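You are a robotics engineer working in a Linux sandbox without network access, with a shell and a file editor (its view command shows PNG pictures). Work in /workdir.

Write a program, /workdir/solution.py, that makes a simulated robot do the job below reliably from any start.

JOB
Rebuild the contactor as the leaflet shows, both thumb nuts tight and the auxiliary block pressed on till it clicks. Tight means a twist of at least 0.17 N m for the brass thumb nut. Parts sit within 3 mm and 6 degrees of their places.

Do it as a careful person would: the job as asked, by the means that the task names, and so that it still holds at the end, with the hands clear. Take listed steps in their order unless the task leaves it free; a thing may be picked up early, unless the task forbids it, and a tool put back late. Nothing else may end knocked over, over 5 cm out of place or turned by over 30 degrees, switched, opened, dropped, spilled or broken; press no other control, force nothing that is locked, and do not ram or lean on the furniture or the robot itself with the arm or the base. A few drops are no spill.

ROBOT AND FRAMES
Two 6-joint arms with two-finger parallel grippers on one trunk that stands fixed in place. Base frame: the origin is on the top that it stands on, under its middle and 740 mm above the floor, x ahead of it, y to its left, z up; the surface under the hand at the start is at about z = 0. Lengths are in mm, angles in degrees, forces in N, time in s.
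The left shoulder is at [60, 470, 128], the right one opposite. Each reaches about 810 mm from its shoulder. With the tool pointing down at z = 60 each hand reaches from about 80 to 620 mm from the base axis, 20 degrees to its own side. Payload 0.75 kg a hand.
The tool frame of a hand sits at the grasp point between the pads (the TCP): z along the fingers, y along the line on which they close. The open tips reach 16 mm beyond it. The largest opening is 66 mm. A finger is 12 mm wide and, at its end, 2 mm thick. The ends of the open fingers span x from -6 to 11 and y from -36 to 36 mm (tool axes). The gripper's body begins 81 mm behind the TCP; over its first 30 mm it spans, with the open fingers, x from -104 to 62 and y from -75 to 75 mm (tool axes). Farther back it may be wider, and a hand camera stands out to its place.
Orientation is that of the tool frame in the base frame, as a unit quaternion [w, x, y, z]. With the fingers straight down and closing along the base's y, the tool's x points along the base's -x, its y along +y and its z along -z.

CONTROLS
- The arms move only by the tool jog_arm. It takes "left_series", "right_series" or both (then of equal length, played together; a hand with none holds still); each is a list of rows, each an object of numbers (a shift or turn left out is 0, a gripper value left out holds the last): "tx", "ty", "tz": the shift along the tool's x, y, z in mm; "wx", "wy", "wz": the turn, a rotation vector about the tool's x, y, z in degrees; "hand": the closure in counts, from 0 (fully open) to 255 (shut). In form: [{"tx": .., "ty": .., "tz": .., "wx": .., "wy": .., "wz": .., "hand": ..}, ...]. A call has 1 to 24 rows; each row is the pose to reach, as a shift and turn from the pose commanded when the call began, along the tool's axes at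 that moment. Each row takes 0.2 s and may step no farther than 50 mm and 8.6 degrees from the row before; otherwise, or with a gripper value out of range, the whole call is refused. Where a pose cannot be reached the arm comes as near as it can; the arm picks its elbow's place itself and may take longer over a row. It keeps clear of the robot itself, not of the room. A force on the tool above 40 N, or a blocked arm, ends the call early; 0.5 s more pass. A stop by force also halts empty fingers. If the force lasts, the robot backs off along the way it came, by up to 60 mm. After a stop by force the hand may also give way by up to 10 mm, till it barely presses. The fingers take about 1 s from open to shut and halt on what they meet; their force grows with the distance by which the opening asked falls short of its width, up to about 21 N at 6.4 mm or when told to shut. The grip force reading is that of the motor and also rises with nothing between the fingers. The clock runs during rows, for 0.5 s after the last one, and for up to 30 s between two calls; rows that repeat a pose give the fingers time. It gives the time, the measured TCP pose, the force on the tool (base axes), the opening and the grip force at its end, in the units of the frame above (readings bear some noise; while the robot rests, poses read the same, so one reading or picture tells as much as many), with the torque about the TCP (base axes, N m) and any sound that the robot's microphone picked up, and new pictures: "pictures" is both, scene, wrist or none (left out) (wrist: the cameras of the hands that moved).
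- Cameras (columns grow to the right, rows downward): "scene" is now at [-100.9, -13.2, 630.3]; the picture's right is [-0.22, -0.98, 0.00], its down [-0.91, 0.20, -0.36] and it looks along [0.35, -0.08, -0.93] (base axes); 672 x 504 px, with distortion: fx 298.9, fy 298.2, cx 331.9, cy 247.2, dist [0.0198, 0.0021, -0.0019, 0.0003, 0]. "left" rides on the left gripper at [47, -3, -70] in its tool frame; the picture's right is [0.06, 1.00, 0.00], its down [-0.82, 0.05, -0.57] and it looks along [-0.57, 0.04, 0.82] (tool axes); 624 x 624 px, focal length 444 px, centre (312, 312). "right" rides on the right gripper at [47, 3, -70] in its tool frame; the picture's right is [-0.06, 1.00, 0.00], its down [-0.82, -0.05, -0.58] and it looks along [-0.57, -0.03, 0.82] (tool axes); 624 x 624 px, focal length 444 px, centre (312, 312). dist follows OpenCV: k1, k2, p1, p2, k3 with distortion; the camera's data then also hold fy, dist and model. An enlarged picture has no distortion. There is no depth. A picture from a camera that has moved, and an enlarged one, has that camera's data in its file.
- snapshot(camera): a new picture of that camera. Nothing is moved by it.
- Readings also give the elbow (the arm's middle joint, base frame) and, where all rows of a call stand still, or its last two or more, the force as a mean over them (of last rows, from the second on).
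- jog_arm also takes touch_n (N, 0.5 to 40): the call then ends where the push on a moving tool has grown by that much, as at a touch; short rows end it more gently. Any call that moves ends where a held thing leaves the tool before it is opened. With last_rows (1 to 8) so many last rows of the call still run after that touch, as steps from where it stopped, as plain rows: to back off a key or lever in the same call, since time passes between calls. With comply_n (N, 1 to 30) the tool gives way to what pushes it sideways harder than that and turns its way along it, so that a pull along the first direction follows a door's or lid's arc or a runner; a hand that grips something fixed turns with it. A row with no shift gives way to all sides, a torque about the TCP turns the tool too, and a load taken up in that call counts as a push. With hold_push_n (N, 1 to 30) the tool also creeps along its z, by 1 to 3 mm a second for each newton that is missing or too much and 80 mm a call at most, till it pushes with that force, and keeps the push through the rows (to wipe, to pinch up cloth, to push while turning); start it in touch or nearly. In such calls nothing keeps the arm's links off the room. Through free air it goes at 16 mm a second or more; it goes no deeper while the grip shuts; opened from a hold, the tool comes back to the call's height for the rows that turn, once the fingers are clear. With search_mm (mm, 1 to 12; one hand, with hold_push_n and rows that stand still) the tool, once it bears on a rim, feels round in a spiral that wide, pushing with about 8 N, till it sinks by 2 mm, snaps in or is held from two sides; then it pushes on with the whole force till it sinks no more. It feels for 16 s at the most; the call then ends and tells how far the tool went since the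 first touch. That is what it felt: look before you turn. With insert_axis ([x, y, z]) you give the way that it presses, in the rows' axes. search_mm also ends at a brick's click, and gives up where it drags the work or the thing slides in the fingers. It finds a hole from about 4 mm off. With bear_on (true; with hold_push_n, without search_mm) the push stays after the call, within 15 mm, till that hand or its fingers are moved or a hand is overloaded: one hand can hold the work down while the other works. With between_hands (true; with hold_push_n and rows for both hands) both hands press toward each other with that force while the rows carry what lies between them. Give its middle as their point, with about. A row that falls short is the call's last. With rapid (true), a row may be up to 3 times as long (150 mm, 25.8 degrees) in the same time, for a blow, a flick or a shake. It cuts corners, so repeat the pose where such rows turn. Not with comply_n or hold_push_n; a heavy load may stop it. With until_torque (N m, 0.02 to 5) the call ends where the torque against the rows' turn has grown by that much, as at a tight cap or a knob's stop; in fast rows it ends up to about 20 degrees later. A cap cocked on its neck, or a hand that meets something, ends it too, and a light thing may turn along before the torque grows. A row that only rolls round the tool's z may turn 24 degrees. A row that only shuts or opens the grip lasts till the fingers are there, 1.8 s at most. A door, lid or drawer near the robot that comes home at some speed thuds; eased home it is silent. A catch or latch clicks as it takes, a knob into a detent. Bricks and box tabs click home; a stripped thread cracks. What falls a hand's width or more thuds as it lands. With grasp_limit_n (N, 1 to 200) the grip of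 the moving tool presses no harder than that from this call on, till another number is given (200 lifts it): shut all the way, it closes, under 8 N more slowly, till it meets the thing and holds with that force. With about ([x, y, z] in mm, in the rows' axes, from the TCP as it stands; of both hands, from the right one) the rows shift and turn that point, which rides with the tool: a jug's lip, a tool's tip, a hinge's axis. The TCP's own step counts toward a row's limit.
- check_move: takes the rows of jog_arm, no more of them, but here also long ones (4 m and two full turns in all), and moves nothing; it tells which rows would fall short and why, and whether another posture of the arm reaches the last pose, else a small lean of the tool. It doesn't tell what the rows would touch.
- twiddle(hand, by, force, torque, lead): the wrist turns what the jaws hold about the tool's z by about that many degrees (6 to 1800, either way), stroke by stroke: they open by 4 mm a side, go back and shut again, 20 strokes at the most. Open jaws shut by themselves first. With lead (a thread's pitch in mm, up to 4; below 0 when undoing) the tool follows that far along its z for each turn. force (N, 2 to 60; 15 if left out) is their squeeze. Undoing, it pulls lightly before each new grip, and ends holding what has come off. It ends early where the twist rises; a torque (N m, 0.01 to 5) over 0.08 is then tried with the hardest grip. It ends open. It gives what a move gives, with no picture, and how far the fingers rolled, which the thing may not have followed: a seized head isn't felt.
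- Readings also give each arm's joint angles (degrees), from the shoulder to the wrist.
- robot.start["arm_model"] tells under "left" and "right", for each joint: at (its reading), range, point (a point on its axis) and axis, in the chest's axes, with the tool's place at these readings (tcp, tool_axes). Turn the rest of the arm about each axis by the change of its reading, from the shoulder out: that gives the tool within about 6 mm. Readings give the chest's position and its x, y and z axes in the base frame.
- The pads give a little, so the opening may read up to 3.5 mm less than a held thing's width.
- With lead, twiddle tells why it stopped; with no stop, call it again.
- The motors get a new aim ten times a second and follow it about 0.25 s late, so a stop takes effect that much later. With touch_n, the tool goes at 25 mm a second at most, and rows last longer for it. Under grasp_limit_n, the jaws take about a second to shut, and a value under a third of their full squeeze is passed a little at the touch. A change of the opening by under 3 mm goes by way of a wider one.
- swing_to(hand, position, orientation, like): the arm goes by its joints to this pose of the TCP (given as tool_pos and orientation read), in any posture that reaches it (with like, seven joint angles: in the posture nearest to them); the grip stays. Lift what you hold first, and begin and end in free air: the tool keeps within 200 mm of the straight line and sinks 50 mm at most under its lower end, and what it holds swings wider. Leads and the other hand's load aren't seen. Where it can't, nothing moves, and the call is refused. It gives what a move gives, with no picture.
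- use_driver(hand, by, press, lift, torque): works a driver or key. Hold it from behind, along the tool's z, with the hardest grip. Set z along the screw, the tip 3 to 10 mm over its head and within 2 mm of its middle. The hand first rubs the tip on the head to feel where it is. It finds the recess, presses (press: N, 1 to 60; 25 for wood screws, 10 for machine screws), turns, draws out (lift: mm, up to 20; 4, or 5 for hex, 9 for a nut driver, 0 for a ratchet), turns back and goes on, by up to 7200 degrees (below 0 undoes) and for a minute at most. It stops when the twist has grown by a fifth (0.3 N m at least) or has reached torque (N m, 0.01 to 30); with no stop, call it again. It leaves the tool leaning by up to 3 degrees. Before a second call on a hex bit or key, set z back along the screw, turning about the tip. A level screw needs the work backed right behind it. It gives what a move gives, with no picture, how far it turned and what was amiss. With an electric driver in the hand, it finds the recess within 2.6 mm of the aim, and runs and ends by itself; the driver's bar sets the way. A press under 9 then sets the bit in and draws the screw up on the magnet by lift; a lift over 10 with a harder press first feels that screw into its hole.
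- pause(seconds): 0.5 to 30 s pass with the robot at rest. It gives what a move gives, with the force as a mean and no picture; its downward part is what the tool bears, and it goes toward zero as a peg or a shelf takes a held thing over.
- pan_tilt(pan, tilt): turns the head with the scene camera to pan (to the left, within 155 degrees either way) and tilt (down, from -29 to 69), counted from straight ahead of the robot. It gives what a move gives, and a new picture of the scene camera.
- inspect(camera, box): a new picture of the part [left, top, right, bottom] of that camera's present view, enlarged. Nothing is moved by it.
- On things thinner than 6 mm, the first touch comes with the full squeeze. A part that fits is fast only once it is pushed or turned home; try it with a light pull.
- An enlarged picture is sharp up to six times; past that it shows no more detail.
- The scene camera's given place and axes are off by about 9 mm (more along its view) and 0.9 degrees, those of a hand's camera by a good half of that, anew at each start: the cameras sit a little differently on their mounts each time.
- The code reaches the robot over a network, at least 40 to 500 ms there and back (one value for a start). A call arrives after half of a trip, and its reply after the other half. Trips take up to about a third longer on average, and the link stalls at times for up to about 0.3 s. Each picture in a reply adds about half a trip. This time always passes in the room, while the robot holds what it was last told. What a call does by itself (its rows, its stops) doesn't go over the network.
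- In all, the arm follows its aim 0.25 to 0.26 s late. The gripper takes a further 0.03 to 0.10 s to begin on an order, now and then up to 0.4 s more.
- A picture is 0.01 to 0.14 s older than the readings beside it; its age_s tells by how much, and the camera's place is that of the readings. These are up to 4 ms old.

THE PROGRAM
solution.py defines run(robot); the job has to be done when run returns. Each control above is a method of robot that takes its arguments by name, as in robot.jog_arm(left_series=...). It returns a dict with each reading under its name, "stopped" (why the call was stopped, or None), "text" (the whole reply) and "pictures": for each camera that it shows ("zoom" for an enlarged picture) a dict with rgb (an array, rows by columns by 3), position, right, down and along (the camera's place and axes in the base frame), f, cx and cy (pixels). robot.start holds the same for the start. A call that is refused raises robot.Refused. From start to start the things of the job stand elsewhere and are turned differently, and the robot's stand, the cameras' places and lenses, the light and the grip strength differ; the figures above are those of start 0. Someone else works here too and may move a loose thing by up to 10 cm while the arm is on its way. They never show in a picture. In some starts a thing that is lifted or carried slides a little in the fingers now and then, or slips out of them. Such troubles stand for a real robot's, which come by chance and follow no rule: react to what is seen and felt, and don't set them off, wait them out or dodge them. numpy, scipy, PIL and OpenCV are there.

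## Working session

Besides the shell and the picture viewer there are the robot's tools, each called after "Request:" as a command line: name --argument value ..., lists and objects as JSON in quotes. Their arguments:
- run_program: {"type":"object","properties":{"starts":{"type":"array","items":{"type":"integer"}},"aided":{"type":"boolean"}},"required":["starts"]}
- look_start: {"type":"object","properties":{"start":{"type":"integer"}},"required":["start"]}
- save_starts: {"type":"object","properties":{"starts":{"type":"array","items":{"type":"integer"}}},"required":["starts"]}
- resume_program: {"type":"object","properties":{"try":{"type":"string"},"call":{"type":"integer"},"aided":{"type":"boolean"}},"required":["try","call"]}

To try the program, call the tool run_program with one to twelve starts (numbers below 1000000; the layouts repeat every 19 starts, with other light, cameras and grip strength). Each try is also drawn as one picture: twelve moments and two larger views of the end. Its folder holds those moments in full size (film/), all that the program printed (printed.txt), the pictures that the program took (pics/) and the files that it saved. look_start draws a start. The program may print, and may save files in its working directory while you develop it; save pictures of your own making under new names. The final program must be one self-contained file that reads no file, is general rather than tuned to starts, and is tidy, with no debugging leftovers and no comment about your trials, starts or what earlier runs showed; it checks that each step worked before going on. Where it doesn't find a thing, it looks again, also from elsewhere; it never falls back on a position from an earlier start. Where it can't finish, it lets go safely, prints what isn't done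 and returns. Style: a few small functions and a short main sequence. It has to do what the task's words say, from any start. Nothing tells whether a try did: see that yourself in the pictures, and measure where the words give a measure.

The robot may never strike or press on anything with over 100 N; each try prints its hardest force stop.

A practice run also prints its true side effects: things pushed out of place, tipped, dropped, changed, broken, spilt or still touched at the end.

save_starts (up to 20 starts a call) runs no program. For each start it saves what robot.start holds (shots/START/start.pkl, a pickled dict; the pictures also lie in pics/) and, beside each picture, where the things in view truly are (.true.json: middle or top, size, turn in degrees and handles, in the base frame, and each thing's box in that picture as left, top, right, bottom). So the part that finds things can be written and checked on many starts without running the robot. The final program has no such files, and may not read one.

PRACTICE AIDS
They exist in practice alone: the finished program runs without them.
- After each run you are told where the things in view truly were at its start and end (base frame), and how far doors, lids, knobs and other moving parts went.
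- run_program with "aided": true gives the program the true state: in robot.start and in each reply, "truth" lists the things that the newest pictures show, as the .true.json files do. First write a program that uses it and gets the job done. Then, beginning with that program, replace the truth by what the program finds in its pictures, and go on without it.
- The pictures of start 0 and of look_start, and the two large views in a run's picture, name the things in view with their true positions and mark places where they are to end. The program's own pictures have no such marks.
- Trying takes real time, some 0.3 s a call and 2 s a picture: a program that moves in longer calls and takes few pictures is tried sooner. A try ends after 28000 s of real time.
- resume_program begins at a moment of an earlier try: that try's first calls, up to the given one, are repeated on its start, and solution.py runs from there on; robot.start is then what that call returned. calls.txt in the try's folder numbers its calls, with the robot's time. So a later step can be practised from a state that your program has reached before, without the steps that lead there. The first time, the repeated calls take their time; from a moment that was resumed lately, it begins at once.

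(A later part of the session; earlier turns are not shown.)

```bash
cd /workdir; grep -E "PAD|DOWN|Mishap" runs/035_start*/printed.txt | cut -c1-220
```

```text
runs/035_start10/printed.txt: 272 DOWN 1.0
runs/035_start10/printed.txt: 287 PAD x3.7 y-0.8 tips4.5 45 10 None F theta 8.0 tw 0.25 22.4 (-84, [134, -49])
runs/035_start10/printed.txt: 291 PAD x2.9 y1.6 tips5.6 29 10 None F theta 11.0 tw 0.22 22.9 (-84, [135, -49])
runs/035_start10/printed.txt: 295 PAD x3.5 y1.0 tips6.6 -23.0 12 None F theta -4.0 tw -0.20 22.6 (-84, [135, -49])
runs/035_start10/printed.txt: 303 PAD x-0.5 y0.1 tips3.2 45 10 None F theta 8.0 tw 0.21 22.4 (-84, [135, -49])
runs/035_start10/printed.txt: 314 PAD x-0.7 y-0.1 tips3.8 29 10 None F theta 11.0 tw 0.19 22.4 (-88, [138, -44])
runs/035_start10/printed.txt: 325 PAD x3.5 y-0.1 tips4.9 -23.0 12 None F theta 5.0 tw -0.26 23.0 (-87, [139, -44])
runs/035_start10/printed.txt: 335 PAD x2.2 y0.4 tips4.5 -17.0 12 None F theta -6.0 tw -0.19 22.6 (-86, [140, -43])
runs/035_start10/printed.txt: 346 PAD x3.1 y-0.4 tips0.4 45 10 None F theta 7.0 tw 0.20 22.8 (-86, [140, -43])
runs/035_start10/printed.txt: 350 PAD x2.3 y0.4 tips1.2 29 10 None F theta 10.0 tw 0.22 22.5 (-86, [141, -43])
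runs/035_start10/printed.txt: 361 PAD x2.4 y0.6 tips3.7 -22.0 12 None F theta 11.0 tw -0.20 22.5 (-84, [142, -43])
runs/035_start10/printed.txt: 373 PAD x2.2 y-0.6 tips2.7 -23.0 12 None F theta -7.0 tw -0.10 22.7 (-83, [143, -43])
runs/035_start10/printed.txt: 394 PAD x-0.7 y-0.9 tips2.4 45 10 None F theta 9.0 tw 0.26 22.7 (-83, [143, -44])
runs/035_start10/printed.txt: 398 PAD x-0.5 y-1.8 tips0.8 29 10 None F theta 10.0 tw 0.31 21.9 (-85, [143, -41])
runs/035_start10/printed.txt: 409 PAD x2.0 y0.3 tips3.8 -22.0 12 None F theta 6.0 tw -0.21 22.7 (-85, [143, -41])
runs/035_start10/printed.txt: 413 PAD x3.6 y-0.5 tips4.1 -18.0 12 None F theta -8.0 tw -0.19 22.8 (-85, [143, -41])
runs/035_start10/printed.txt: 417 PAD x4.4 y-0.6 tips4.4 45 10 None F theta 6.0 tw 0.21 22.3 (-85, [143, -41])
runs/035_start10/printed.txt: 421 PAD x3.9 y2.0 tips4.6 29 10 None F theta 11.0 tw 0.18 22.5 (-84, [144, -41])
runs/035_start10/printed.txt: 436 PAD x2.7 y1.6 tips5.4 -23.0 12 None F theta -7.0 tw -0.17 22.5 (-84, [145, -41])
runs/035_start10/printed.txt: 440 PAD x2.2 y-0.2 tips5.5 45 10 None F theta 7.0 tw 0.27 22.8 (-84, [144, -41])
runs/035_start10/printed.txt: 450 PAD x2.5 y-0.9 tips5.4 29 10 None F theta 11.0 tw 0.24 22.6 (-84, [145, -41])
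runs/035_start10/printed.txt: 454 PAD x2.8 y-0.3 tips5.9 -23.0 12 None F theta -8.0 tw -0.17 22.7 (-84, [145, -40])
runs/035_start10/printed.txt: 458 PAD x3.5 y-1.5 tips6.1 45 10 None F theta 7.0 tw 0.23 22.6 (-84, [145, -41])
runs/035_start10/printed.txt: 462 PAD x3.4 y1.8 tips6.6 29 10 None F theta 10.0 tw 0.28 22.5 (-84, [145, -41])
runs/035_start10/printed.txt: 466 PAD x3.5 y0.3 tips6.4 -22.0 12 None F theta -5.0 tw -0.22 22.6 (-84, [145, -40])
runs/035_start10/printed.txt: 477 PAD x0.3 y0.1 tips5.1 45 10 None F theta 9.0 tw 0.19 22.8 (-84, [146, -40])
runs/035_start10/printed.txt: 481 PAD x0.2 y-0.0 tips7.0 29 10 None F theta 11.0 tw 0.23 22.4 (-84, [147, -40])
runs/035_start10/printed.txt: 491 PAD x3.0 y0.6 tips5.7 -23.0 12 None F theta 7.0 tw -0.26 22.5 (-84, [147, -39])
runs/035_start10/printed.txt: 501 PAD x3.2 y0.0 tips3.0 -19.0 12 None F theta -4.0 tw -0.17 22.6 (-83, [148, -40])
runs/035_start10/printed.txt: 505 PAD x3.9 y-0.9 tips3.9 45 10 None F theta 7.0 tw 0.25 22.6 (-83, [148, -40])
runs/035_start10/printed.txt: 515 PAD x3.3 y-0.6 tips2.8 29 10 None F theta 10.0 tw 0.24 22.4 (-84, [147, -40])
runs/035_start10/printed.txt: 528 PAD x3.3 y0.6 tips3.6 -22.0 12 None F theta 5.0 tw -0.16 22.5 (-82, [149, -40])
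runs/035_start10/printed.txt: 539 PAD x2.3 y0.6 tips3.4 -17.0 12 None F theta 0.0 tw -0.14 22.7 (-81, [151, -40])
runs/035_start10/printed.txt: 543 PAD x4.0 y-0.4 tips4.0 -12.0 12 None F theta -10.0 tw -0.14 22.9 (-80, [151, -40])
runs/035_start10/printed.txt: 554 PAD x1.3 y0.7 tips3.4 45 10 None F theta 9.0 tw 0.29 22.9 (-80, [152, -40])
runs/035_start10/printed.txt: 558 PAD x1.5 y0.2 tips3.7 29 10 None F theta 9.0 tw 0.22 22.5 (-80, [153, -39])
runs/035_start10/printed.txt: 562 PAD x2.1 y-0.3 tips3.5 -21.0 12 None F theta 2.0 tw -0.21 22.6 (-79, [153, -39])
runs/035_start10/printed.txt: 566 PAD x2.3 y-1.2 tips2.9 -14.0 12 None F theta -12.0 tw -0.15 22.9 (-80, [153, -39])
runs/035_start10/printed.txt: 570 PAD x2.4 y-0.6 tips3.1 40 2 0.02 T theta -8.0 tw -0.05 22.4 (-80, [153, -39])
runs/035_start10/printed.txt: 574 PAD x2.2 y-0.4 tips3.0 40 2 0.06 T theta -8.0 tw -0.18 22.6 (-79, [153, -39])
runs/035_start10/printed.txt: 578 PAD x2.3 y-0.4 tips3.0 40 2 0.1 T theta -5.0 tw -0.06 22.4 (-79, [153, -39])
runs/035_start10/printed.txt: 582 PAD x2.2 y-0.1 tips2.8 40 2 0.14 T theta -3.0 tw -0.20 22.8 (-80, [153, -40])
runs/035_start10/printed.txt: 586 PAD x2.0 y-0.3 tips2.8 40 2 0.18 T theta 4.0 tw -0.15 22.5 (-80, [153, -40])
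runs/035_start12/printed.txt: 237 DOWN -1.0
runs/035_start12/printed.txt: 251 PAD x3.1 y-0.4 tips2.5 45 10 None F theta 4.0 tw 0.23 23.1 (-117, [148, 52])
runs/035_start12/printed.txt: 263 PAD x3.1 y-0.9 tips4.7 29 10 None F theta 9.0 tw 0.25 22.7 (-117, [148, 52])
runs/035_start12/printed.txt: 293 PAD x3.0 y-0.8 tips3.0 -21.0 12 None T theta -6.0 tw -0.24 22.8 (-118, [148, 52])
runs/035_start12/printed.txt: 312 PAD x-0.1 y0.2 tips5.5 45 10 None F theta 3.0 tw 0.13 21.8 (-118, [148, 53])
runs/035_start12/printed.txt: 319 PAD x0.1 y-0.9 tips5.4 29 10 None F theta 8.0 tw 0.27 22.7 (-118, [148, 53])
runs/035_start12/printed.txt: 323 PAD x1.9 y-0.2 tips4.0 -20.0 12 None F theta -6.0 tw -0.21 22.4 (-118, [148, 53])
runs/035_start12/printed.txt: 327 PAD x1.9 y0.1 tips3.3 45 10 None F theta 5.0 tw 0.21 23.0 (-119, [148, 53])
runs/035_start12/printed.txt: 336 PAD x3.4 y0.0 tips1.3 29 10 None F theta 6.0 tw 0.17 22.7 (-119, [148, 53])
runs/035_start12/printed.txt: 352 PAD x3.2 y-0.2 tips4.7 -18.0 12 None F theta -7.0 tw -0.18 22.8 (-119, [148, 53])
runs/035_start12/printed.txt: 365 PAD x1.1 y-0.3 tips2.2 45 10 None F theta 3.0 tw 0.24 23.1 (-119, [148, 53])
runs/035_start12/printed.txt: 383 PAD x1.3 y-0.6 tips0.2 29 10 None F theta 6.0 tw 0.19 22.6 (-119, [148, 53])
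runs/035_start12/printed.txt: 392 PAD x2.9 y-0.1 tips4.3 -18.0 12 None F theta -8.0 tw -0.18 22.9 (-119, [148, 53])
runs/035_start12/printed.txt: 396 PAD x3.4 y0.2 tips4.0 45 10 None F theta 4.0 tw 0.23 22.9 (-121, [146, 54])
runs/035_start12/printed.txt: 412 PAD x4.5 y0.2 tips5.0 29 10 None F theta 8.0 tw 0.26 22.6 (-121, [146, 54])
runs/035_start12/printed.txt: 416 PAD x3.7 y-0.0 tips3.2 -20.0 12 None F theta -8.0 tw -0.17 22.7 (-121, [146, 54])
runs/035_start12/printed.txt: 428 PAD x2.9 y-0.7 tips7.2 45 10 None F theta 3.0 tw 0.20 22.6 (-121, [146, 54])
runs/035_start12/printed.txt: 442 PAD x3.7 y-0.8 tips6.9 29 10 None F theta 6.0 tw 0.21 22.8 (-121, [146, 54])
runs/035_start12/printed.txt: 446 PAD x3.1 y0.3 tips4.8 -18.0 12 None F theta -9.0 tw -0.14 22.9 (-121, [145, 54])
runs/035_start12/printed.txt: 452 PAD x2.5 y-0.4 tips5.0 45 10 None F theta 6.0 tw 0.26 22.8 (-121, [145, 54])
runs/035_start12/printed.txt: 476 PAD x2.1 y-1.3 tips5.3 29 10 None F theta 7.0 tw 0.25 22.7 (-122, [145, 54])
runs/035_start12/printed.txt: 480 PAD x3.1 y0.8 tips3.4 -19.0 12 None F theta -8.0 tw -0.18 22.7 (-122, [145, 54])
runs/035_start12/printed.txt: 496 PAD x0.4 y-0.7 tips5.1 45 10 None F theta 5.0 tw 0.19 22.6 (-122, [145, 54])
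runs/035_start12/printed.txt: 527 PAD x0.1 y-1.4 tips3.4 29 10 None F theta 10.0 tw 0.24 22.3 (-123, [144, 55])
runs/035_start12/printed.txt: 550 PAD x2.8 y0.5 tips4.3 -22.0 12 None T theta 9.0 tw -0.25 23.0 (-123, [144, 55])
runs/035_start12/printed.txt: 583 PAD x2.8 y-0.4 tips-0.1 -21.0 12 None F theta 9.0 tw -0.24 22.9 (-123, [144, 55])
runs/035_start12/printed.txt: 610 PAD x2.2 y-0.1 tips-0.4 -21.0 12 None F theta 8.0 tw -0.29 22.9 (-123, [143, 56])
runs/035_start12/printed.txt: 626 PAD x1.3 y0.2 tips7.3 -20.0 12 None F theta 8.0 tw -0.27 22.9 (-123, [144, 56])
runs/035_start12/printed.txt: 637 PAD x3.5 y-0.2 tips0.1 45 10 None F theta 8.0 tw 0.23 22.8 (-124, [143, 56])
runs/035_start12/printed.txt: 668 PAD x3.6 y-0.4 tips0.9 29 10 None F theta 9.0 tw 0.19 22.7 (-124, [142, 56])
runs/035_start12/printed.txt: 676 PAD x3.0 y-0.6 tips4.4 -21.0 12 None F theta 8.0 tw -0.29 22.9 (-124, [142, 56])
runs/035_start12/printed.txt: 680 PAD x2.6 y-1.5 tips2.5 -20.0 12 None F theta 6.0 tw -0.24 22.8 (-125, [142, 56])
runs/035_start12/printed.txt: 708 PAD x3.7 y-0.1 tips4.1 -18.0 12 None F theta -11.0 tw -0.18 22.5 (-125, [142, 56])
runs/035_start12/printed.txt: 719 PAD x1.3 y0.1 tips3.1 45 10 None F theta 5.0 tw 0.16 22.6 (-125, [141, 56])
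runs/035_start12/printed.txt: 744 PAD x2.3 y0.8 tips4.4 29 10 None F theta 8.0 tw 0.24 22.7 (-125, [141, 56])
runs/035_start12/printed.txt: 748 PAD x3.5 y-0.1 tips4.2 -20.0 12 None F theta 6.0 tw -0.26 22.7 (-125, [141, 56])
runs/035_start12/printed.txt: 752 PAD x3.2 y-0.7 tips4.8 -18.0 12 None F theta 5.0 tw -0.24 22.9 (-125, [141, 56])
runs/035_start12/printed.txt: 756 PAD x2.6 y-0.8 tips4.8 -17.0 12 None F theta -10.0 tw -0.18 22.8 (-125, [141, 56])
runs/035_start12/printed.txt: 760 PAD x1.9 y-0.3 tips4.6 40 2 0.02 T theta -9.0 tw -0.03 23.3 (-126, [140, 57])
runs/035_start12/printed.txt: 764 PAD x2.3 y0.2 tips4.5 40 2 0.06 T theta -7.0 tw -0.16 23.1 (-126, [140, 57])
runs/035_start12/printed.txt: 768 PAD x1.9 y0.1 tips4.4 40 2 0.1 T theta -5.0 tw -0.21 22.7 (-126, [140, 57])
runs/035_start12/printed.txt: 772 PAD x1.9 y0.4 tips4.4 40 2 0.14 T theta -1.0 tw -0.18 22.9 (-126, [140, 57])
runs/035_start12/printed.txt: 778 PAD x2.6 y0.2 tips2.6 40 2 0.18 F theta 6.0 tw 0.18 22.8 (-127, [140, 58])
runs/035_start18/printed.txt:Mishap: the deck has slid in the fingers.
runs/035_start18/printed.txt: 361 DOWN -3.0
runs/035_start18/printed.txt: 377 PAD x3.0 y-0.2 tips5.9 45 10 None F theta 8.0 tw 0.22 22.4 (-96, [164, -47])
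runs/035_start18/printed.txt: 381 PAD x2.0 y1.8 tips6.0 29 10 None F theta 9.0 tw 0.18 23.0 (-96, [165, -47])
runs/035_start18/printed.txt: 385 PAD x2.5 y0.6 tips5.9 -21.0 12 None F theta -3.0 tw -0.17 22.8 (-96, [165, -47])
runs/035_start18/printed.txt: 400 PAD x-0.9 y0.4 tips5.1 45 10 None F theta 8.0 tw 0.20 22.0 (-100, [168, -43])
runs/035_start18/printed.txt: 410 PAD x0.6 y0.5 tips5.3 29 10 None F theta 8.0 tw 0.23 22.8 (-101, [168, -43])
runs/035_start18/printed.txt: 414 PAD x1.7 y-0.2 tips6.0 -20.0 12 None F theta -8.0 tw -0.15 22.6 (-101, [168, -43])
runs/035_start18/printed.txt: 429 PAD x2.6 y-0.6 tips2.8 45 10 None F theta 8.0 tw 0.16 22.6 (-102, [168, -43])
runs/035_start18/printed.txt: 436 PAD x2.4 y0.3 tips0.8 29 10 None F theta 9.0 tw 0.26 22.9 (-102, [168, -43])
runs/035_start18/printed.txt: 445 PAD x3.3 y-0.7 tips5.3 -21.0 12 None F theta -10.0 tw -0.17 22.7 (-102, [167, -44])
runs/035_start18/printed.txt: 465 PAD x0.3 y-0.2 tips1.2 45 10 None F theta 9.0 tw 0.16 22.9 (-102, [167, -44])
runs/035_start18/printed.txt: 469 PAD x0.8 y0.3 tips1.5 29 10 None F theta 9.0 tw 0.23 22.7 (-102, [168, -43])
runs/035_start18/printed.txt: 481 PAD x3.0 y0.4 tips3.9 -21.0 12 None F theta -10.0 tw -0.18 22.8 (-102, [168, -43])
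runs/035_start18/printed.txt: 493 PAD x3.9 y0.3 tips5.3 45 10 None F theta 8.0 tw 0.19 22.6 (-103, [168, -43])
runs/035_start18/printed.txt: 500 PAD x4.1 y0.6 tips4.6 29 10 None F theta 8.0 tw 0.28 22.8 (-104, [168, -43])
runs/035_start18/printed.txt: 511 PAD x2.8 y-0.0 tips4.9 -20.0 12 None F theta -11.0 tw -0.13 22.8 (-104, [168, -43])
runs/035_start18/printed.txt: 515 PAD x2.2 y-0.2 tips4.6 45 10 None F theta 9.0 tw 0.12 22.7 (-104, [168, -44])
runs/035_start18/printed.txt: 535 PAD x2.5 y-0.4 tips5.8 29 10 None F theta 9.0 tw 0.24 23.0 (-104, [168, -44])
runs/035_start18/printed.txt: 539 PAD x1.7 y-0.2 tips3.9 -21.0 12 None F theta -10.0 tw -0.20 23.1 (-104, [168, -44])
runs/035_start18/printed.txt: 543 PAD x2.3 y-0.9 tips3.3 45 10 None F theta 9.0 tw 0.17 22.8 (-104, [168, -44])
runs/035_start18/printed.txt: 547 PAD x1.4 y0.5 tips2.6 29 10 None F theta 9.0 tw 0.27 22.9 (-104, [168, -44])
runs/035_start18/printed.txt: 577 PAD x2.2 y-0.1 tips1.7 -21.0 12 None F theta -11.0 tw -0.11 23.0 (-104, [168, -44])
runs/035_start18/printed.txt: 589 PAD x-0.5 y0.1 tips4.9 45 10 None F theta 11.0 tw 0.18 22.2 (-105, [169, -42])
runs/035_start18/printed.txt: 600 PAD x0.4 y0.3 tips3.5 29 10 None F theta 11.0 tw 0.22 22.7 (-106, [169, -41])
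runs/035_start18/printed.txt: 604 PAD x1.8 y0.6 tips5.5 -23.0 12 None F theta 10.0 tw -0.25 22.5 (-106, [169, -41])
runs/035_start18/printed.txt: 608 PAD x2.2 y-0.4 tips6.3 -22.0 12 None F theta -11.0 tw -0.16 22.8 (-106, [169, -41])
runs/035_start18/printed.txt: 614 PAD x2.3 y-0.0 tips0.5 45 10 None F theta 9.0 tw 0.14 23.1 (-106, [169, -41])
runs/035_start18/printed.txt: 624 PAD x2.7 y-0.9 tips2.4 29 10 None F theta 9.0 tw 0.23 22.8 (-107, [168, -41])
runs/035_start18/printed.txt: 628 PAD x2.6 y-0.1 tips2.6 -21.0 12 None F theta -11.0 tw -0.13 22.5 (-107, [168, -42])
runs/035_start18/printed.txt: 632 PAD x1.3 y-1.2 tips2.6 45 10 None F theta 8.0 tw 0.13 22.7 (-108, [167, -42])
runs/035_start18/printed.txt: 636 PAD x1.2 y0.7 tips3.7 29 10 None F theta 9.0 tw 0.25 22.8 (-108, [168, -42])
runs/035_start18/printed.txt: 640 PAD x2.1 y0.6 tips4.1 -21.0 12 None F theta -12.0 tw -0.11 22.7 (-108, [168, -42])
runs/035_start18/printed.txt: 644 PAD x1.8 y-0.6 tips4.1 40 2 0.02 T theta -12.0 tw -0.13 21.9 (-108, [167, -42])
runs/035_start18/printed.txt: 648 PAD x2.2 y0.2 tips4.1 40 2 0.06 T theta -11.0 tw -0.14 22.0 (-108, [167, -42])
runs/035_start18/printed.txt: 652 PAD x1.7 y0.0 tips4.1 40 2 0.1 T theta -9.0 tw -0.18 22.3 (-108, [167, -43])
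runs/035_start18/printed.txt: 656 PAD x1.5 y0.5 tips4.1 40 2 0.14 T theta -2.0 tw -0.16 22.5 (-108, [167, -42])
runs/035_start18/printed.txt: 660 PAD x1.3 y0.2 tips4.2 40 2 0.18 T theta 2.0 tw -0.18 22.9 (-108, [167, -43])
```

```bash
cd /workdir; wc -l dev/p*.py; cat build.sh; cat dev/main_pad.py
```

```text
   74 dev/p0_head.py
   88 dev/p1_solid.py
   83 dev/p2_parts.py
  230 dev/p3_vision.py
  277 dev/p4_arm.py
   71 dev/p5_scene.py
  572 dev/p6_job.py
   19 dev/p7_run.py
 1414 total
#!/bin/bash
# usage: build.sh [main file] [python lines...]
cd /workdir; M=${1:-dev/main_dev.py}; shift
( cat dev/p[0-9]_*.py dev/hooks.py; echo "RESUME=None; UPTO=99"; for l in "$@"; do echo "$l"; done; cat $M ) > solution.py
python3 -m py_compile solution.py
def _rel(job,nut):
    tr=job.robot.snapshot(camera='scene').get('truth',[])
    b=[t for t in tr if 'base' in t['name']]; n=[t for t in tr if 'nut' in t['name'] and norm(np.array(t['centre'][:2])-nut.pose[:2,3])<25]
    return (int(wrap(n[0]['yaw']-b[0]['yaw'])),int(b[0]['yaw']),[int(v) for v in b[0]['centre'][:2]]) if b and n else (0,0,0)
_run_down=Job.run_down; _over=Job.over_nut; OFF=[0,0]
def over_nut(job,arm,nut,tips): return _over(job,arm,nut,tips+OFF[1])@pose((-OFF[0],0,0))
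def run_down(job,arm,nut):
    job._put=_rel(job,nut)[0]; _run_down(job,arm,nut); note('DOWN',wrap(job._put-_rel(job,nut)[0]))
def stroke(job,arm,nut,angle,step,**kw):
    job.straddle(arm,nut); at=(inv(arm.pose)@nut.pose)[:3,3]
    start=arm.q[5]; st=arm.roll(angle,step,0,about=[float(at[0]),0,0],**kw); tw=-arm.twist; w=arm.opening
    arm.roll((start-arm.q[5])*arm.roll_sign,22,NUT_GAP,about=[float(at[0]),0,0])
    r=_rel(job,nut); job.see_nut(arm,nut); th=wrap(job._put-r[0])
    note('PAD','x%.1f y%.1f tips%.1f'%(at[0],at[1],at[2]-16),angle,step,kw.get('until_torque'),'T' if st else 'F','theta',th,'tw %.2f'%tw,w,r[1:])
    return th
def wrench(job,arm,nut):
    for off in [(2.5,0),(0,0),(2.5,-2.5),(0,-2.5),(4,0),(2.5,2),(2.5,0),(0,0),(2.5,-2.5),(1.3,-1)]:
        OFF[:]=off
        th=stroke(job,arm,nut,45,10)
        th=stroke(job,arm,nut,29,10)
        OFF[:]=(2.5,0)
        for _ in range(4):
            if th<0: break
            th=stroke(job,arm,nut,-min(th+12,40),12)
    for lev in (0.02,0.06,0.1,0.14,0.18): stroke(job,arm,nut,40,2,until_torque=lev)
Job.run_down=run_down; Job.wrench=wrench; Job.over_nut=over_nut
STEPS[:]=[('deck',0),('hood',0),('nut',46)]
_run=run
def run(robot):
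    robot=_Spy(robot)
    try:
        _run(robot)
    finally:
        _pk.dump(_LOG,open('log.pkl','wb'))
        print(' '*2500)
```

```bash
cd /workdir; cat dev/p0_head.py dev/p1_solid.py dev/p2_parts.py
```

```text
import cv2
import numpy as np
from numpy.linalg import inv
from scipy.spatial.transform import Rotation

# ---------------------------------------------------------------- poses (4 x 4, mm and degrees)


def pose(shift=(0, 0, 0), turn=(0, 0, 0)):
    T = np.eye(4)
    T[:3, :3] = Rotation.from_rotvec(np.asarray(turn, float), degrees=True).as_matrix()
    T[:3, 3] = shift
    return T


def six(T):
    """The shift and the rotation vector of a pose."""
    return np.r_[T[:3, 3], Rotation.from_matrix(T[:3, :3]).as_rotvec(degrees=True)]


def carry(T, points):
    return np.asarray(points, float) @ T[:3, :3].T + T[:3, 3]


def adjoint(T):
    """Takes a small shift and turn from a frame at T over to the frame that T is given in."""
    R, out = T[:3, :3], np.zeros((6, 6))
    out[:3, :3] = out[3:, 3:] = R
    out[:3, 3:] = np.radians(np.cross(T[:3, 3], R.T).T)
    return out


def shifted(T, shift):
    return pose(shift) @ T


def raised(T, height):
    return shifted(T, (0, 0, height))


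def norm(v):
    return np.linalg.norm(v, axis=-1)


def apart(a, b):
    """The level distance between two poses."""
    return norm(a[:2, 3] - b[:2, 3])


def unit(v):
    return v / (norm(v)[..., None] + 1e-9)


def yaw_of(T):
    return np.degrees(np.arctan2(T[1, 0], T[0, 0]))


def yaw_to(start, end):
    return np.degrees(np.arctan2(end[1] - start[1], end[0] - start[0]))


def tilt_of(T):
    return np.degrees(np.arccos(np.clip(T[2, 2], -1, 1)))


def wrap(angle, period=360):
    return (angle + period / 2) % period - period / 2


def level(T):
    return pose(T[:3, 3], (0, 0, yaw_of(T)))


DOWN = pose(turn=(180, 0, 0))

# ---------------------------------------------------------------- shapes, made of convex solids

PAINT = dict(unknown=(128, 128, 128), mat=(105, 150, 115), wood=(215, 185, 130), black=(28, 27, 25),
             plate=(160, 158, 150), steel=(140, 138, 128), iron=(135, 135, 128), copper=(185, 100, 45),
             silver=(215, 212, 205), beige=(160, 155, 128), tape=(140, 105, 25), brass=(185, 140, 50),
             red=(170, 45, 40), brown=(135, 88, 68), grey=(175, 175, 165), white=(195, 190, 175),
             blue=(70, 100, 180), hole=(45, 38, 28), finger=(28, 28, 25), veil=(28, 28, 25))
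PAINT_NO = {name: k for k, name in enumerate(PAINT)}
DARK = [PAINT_NO["black"], PAINT_NO["finger"]]
CHROMA = np.float32([1, 1.5, 1.5])


def lab(rgb):
    return cv2.cvtColor(np.asarray(rgb, np.float32) / 255, cv2.COLOR_RGB2Lab) * CHROMA


PAINT_LAB = lab([list(PAINT.values())])[0]


def loft(low, high, paint, traced=True):
    """A convex solid between two anticlockwise rings; only traced solids give edges to look for."""
    return np.array(low, float), np.array(high, float), PAINT_NO[paint], traced


def prism(ring, z, paint, traced=True):
    return loft(*[np.c_[ring, np.full(len(ring), height)] for height in z], paint, traced)


def rounded(size, corner):
    signs, angles = ((1, 1), (-1, 1), (-1, -1), (1, -1)), (0, 30, 60, 90) if corner else (0,)
    turns = [(sign, np.radians(90 * k + t)) for k, sign in enumerate(signs) for t in angles]
    return np.array([(np.array(size) / 2 - corner) * sign + corner * np.array([np.cos(t), np.sin(t)])
                     for sign, t in turns])


def box(size, z, paint, at=(0, 0), corner=0, traced=True):
    return prism(rounded(size, corner) + at, z, paint, traced)


def disc(width, z, paint, at=(0, 0), sides=16, traced=True):
    t = np.arange(sides) * 2 * np.pi / sides
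    return prism(at + np.c_[np.cos(t), np.sin(t)] * width / (1 + np.cos(np.pi / sides)), z, paint, traced)


def frame(size, window, z, paint, corner=0, traced=True):
    """A box with a rectangular window through it."""
    (a, _), (c, d), ring = size, window, rounded(size, corner)
    side = np.vstack([ring[:len(ring) // 2], [(-a / 2, d / 2), (a / 2, d / 2)]])
    return ([prism(s * side, z, paint, traced) for s in (-1, 1)]
            + [box(((a - c) / 2, d), z, paint, (s * (a + c) / 4, 0), traced=traced) for s in (-1, 1)])


def pairs(x, y=0):
    return sorted({(a * x, b * y) for a in (-1, 1) for b in (-1, 1)})


class Shape:
    """Corners, face planes and edges of a list of solids, put at a pose."""

    def __init__(self, solids, T=np.eye(4), trace_all=False):
        corners, planes, edges, paints, self.spans, self.solids = [], [], [], [], [], solids
        v = f = 0
        for low, high, paint, traced in solids:
            n = len(low)
            i, j = np.arange(n), (np.arange(n) + 1) % n
            normals = np.vstack([unit(np.cross(low[j] - low, high - low)), [0, 0, -1], [0, 0, 1]])
            normals, low, high = normals @ T[:3, :3].T, carry(T, low), carry(T, high)
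            planes.append(np.c_[normals, (normals * np.vstack([low, low[:1], high[:1]])).sum(1)])
            corners.append(np.vstack([low, high]))
            paints += [paint] * (n + 2)
            if traced or trace_all:
                edges += [np.c_[v + i, v + j, f + i, np.full(n, f + n)],
                          np.c_[v + n + i, v + n + j, f + i, np.full(n, f + n + 1)],
                          np.c_[v + j, v + n + j, f + i, f + j]]
            self.spans.append((v, f, f + n + 2))
            v, f = v + 2 * n, f + n + 2
        self.corners, self.planes = np.vstack(corners), np.vstack(planes)
        self.edges, self.paints = np.vstack(edges), np.array(paints)
        self.sharp = (self.planes[self.edges[:, 2], :3] * self.planes[self.edges[:, 3], :3]).sum(1) < 0.7
        self.low, self.high = self.corners.min(0), self.corners.max(0)
        self.middle = (self.low + self.high) / 2

    def tipped(self, yaw, tip):
        """The same shape, turned by yaw and tipped about y, lying on the level over the origin."""
        T = pose(turn=(0, tip, 0)) @ pose(turn=(0, 0, yaw))
        turned = Shape(self.solids, T)
        return Shape(self.solids, shifted(T, -np.r_[turned.middle[:2], turned.low[2]]), trace_all=True)

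# ---------------------------------------------------------------- the contactor's parts
# Each has its foot at z = 0 and its x along the contactor's length.

STUDS, POSTS = (-46, 46), (-22, 0, 22)


def base_solids():
    solids = [box((158.7, 118.9), (0, 7.3), "plate", corner=2), box((135.7, 55.6), (7.3, 7.5), "black", corner=2),
              box((110.2, 59.6), (7.3, 13), "black", corner=1)]
    solids += [disc(6.6, (7.3, 7.8), "steel", at) for at in pairs(69, 49)]
    solids += [disc(5.9, (7.5, 11.5), "silver", at) for at in pairs(62, 20)]
    solids += [box((18.7, 55.4), (13, 53.5), "black", at) for at in pairs(46.5)]
    solids += [box((14.4, 55.4), (53.5, 69.9), "black", at) for at in pairs(48.6)]
    solids += [box((4.3, 22), (53.5, 69.9), "black", at) for at in pairs(39.3, 16.7)]
    return solids + [disc(4.95, (69.9, 113), "steel", (x, 0)) for x in STUDS]


def core_solids():
    solids = [box((65.8, 17.9), (0, 12), "iron"), box((13.9, 17.9), (12, 36), "iron")]
    solids += [box((8.9, 17.9), (12, 36), "iron", at) for at in pairs(28.45)]
    return solids + [box((2.4, 17.92), (35.5, 36.02), "copper", at) for at in pairs(28.45)]


def coil_solids():
    flange, window, lining = (45.05, 48.05), (15.25, 19.2), (17.2, 21.2)
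    return (frame(flange, window, (0, 1.2), "beige", 2.5) + frame(flange, window, (20.5, 21.7), "beige", 2.5)
            + frame((42.7, 46), lining, (1.2, 20.5), "tape", 5) + frame(lining, window, (1.2, 20.5), "beige")
            + [disc(4.8, (21.7, 22.9), "brass", (15 * s, 18 * s)) for s in (-1, 1)])


def armature_solids():
    solids = [box((66, 17.75), (0, 9.5), "iron"), box((67.9, 22), (9.5, 15.75), "red", corner=0.8)]
    solids += [box((7, 9.9), (0.9, 15.3), "red", at) for at in pairs(37.45)]
    solids += [box((8.9, 12.9), (15.75, 32.25), "red", (x, 0)) for x in POSTS]
    return solids + [box((3.95, 7.9), (32.25, 41.3), "red", (x, 0)) for x in POSTS]


def deck_solids():
    solids = frame((111, 55.6), (55.2, 15.2), (0, 9.85), "brown", 2)
    solids += [disc(5.9, (9, 9.87), "hole", (x, 0)) for x in STUDS]
    for x, side in [(x, side) for x in POSTS for side in (-1, 1)]:
        solids += [box((7.85, 7.85), (9.85, 11.8), "copper", (x, 13.55 * side)),
                   disc(5.6, (11.8, 11.95), "silver", (x, 13.55 * side)),
                   disc(4.7, (9.85, 12.2), "silver", (x, 24.9 * side))]
    return solids


def bridge_solids():
    return (frame((10.75, 33.85), (5.05, 9.15), (0, 8.7), "copper", 1.2)
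            + [disc(6.3, (8.7, 8.8), "silver", at) for at in pairs(0, 12.55)])


def hood_solids():
    solids = [box((112, 43), (0, 21.25), "grey", corner=1.5)] + frame((28.6, 20.4), (24.5, 15.1), (21.25, 27.7), "grey")
    solids += [disc(6, (20, 21.27), "hole", (x, 0)) for x in STUDS]
    return solids + [box((1.5, 43.04), (4.5, 21.1), "hole", (x + k, 0)) for x in POSTS for k in (-4, 0, 4)]


def nut_solids():
    return [disc(23.4, (4.5, 14.5), "brass", sides=32), disc(14, (0, 4.5), "brass", traced=False),
            disc(5.4, (13.5, 14.52), "hole")]


def block_solids():
    return ([box((31.5, 41.4), (6.6, 24.75), "white", corner=1), box((31.5, 15.75), (24.75, 31.3), "black", corner=1),
             box((7, 7), (30, 31.4), "blue"), box((21, 13), (0, 6.6), "white", traced=False)]
            + [disc(5.2, (24.75, 26.35), "steel", at) for at in pairs(7.9, 14.4)])


def finger_shape(opening, paint="veil"):
    def ring(side, back, front, thickness, z):
        near, far = sorted((side * opening / 2, side * (opening / 2 + thickness)))
        return [(front, far, z), (back, far, z), (back, near, z), (front, near, z)]
    blades = [loft(ring(s, -12.9, 24.7, 19.7, -50), ring(s, -1.9, 8.3, 1.2, 16), paint) for s in (-1, 1)]
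    return Shape(blades + [box((44, 60), (-62, -41), "veil", at, traced=False) for at in
                           ((5, -opening / 2 - 44), (5, opening / 2 + 44))])


SHAPES = dict(base=Shape(base_solids()), core=Shape(core_solids()), coil=Shape(coil_solids()),
              armature=Shape(armature_solids()), deck=Shape(deck_solids()), bridge=Shape(bridge_solids()),
              hood=Shape(hood_solids()), nut=Shape(nut_solids()), block=Shape(block_solids()),
              board=Shape([box((198.7, 228.9), (0, 10), "wood", corner=1.5)]))
```

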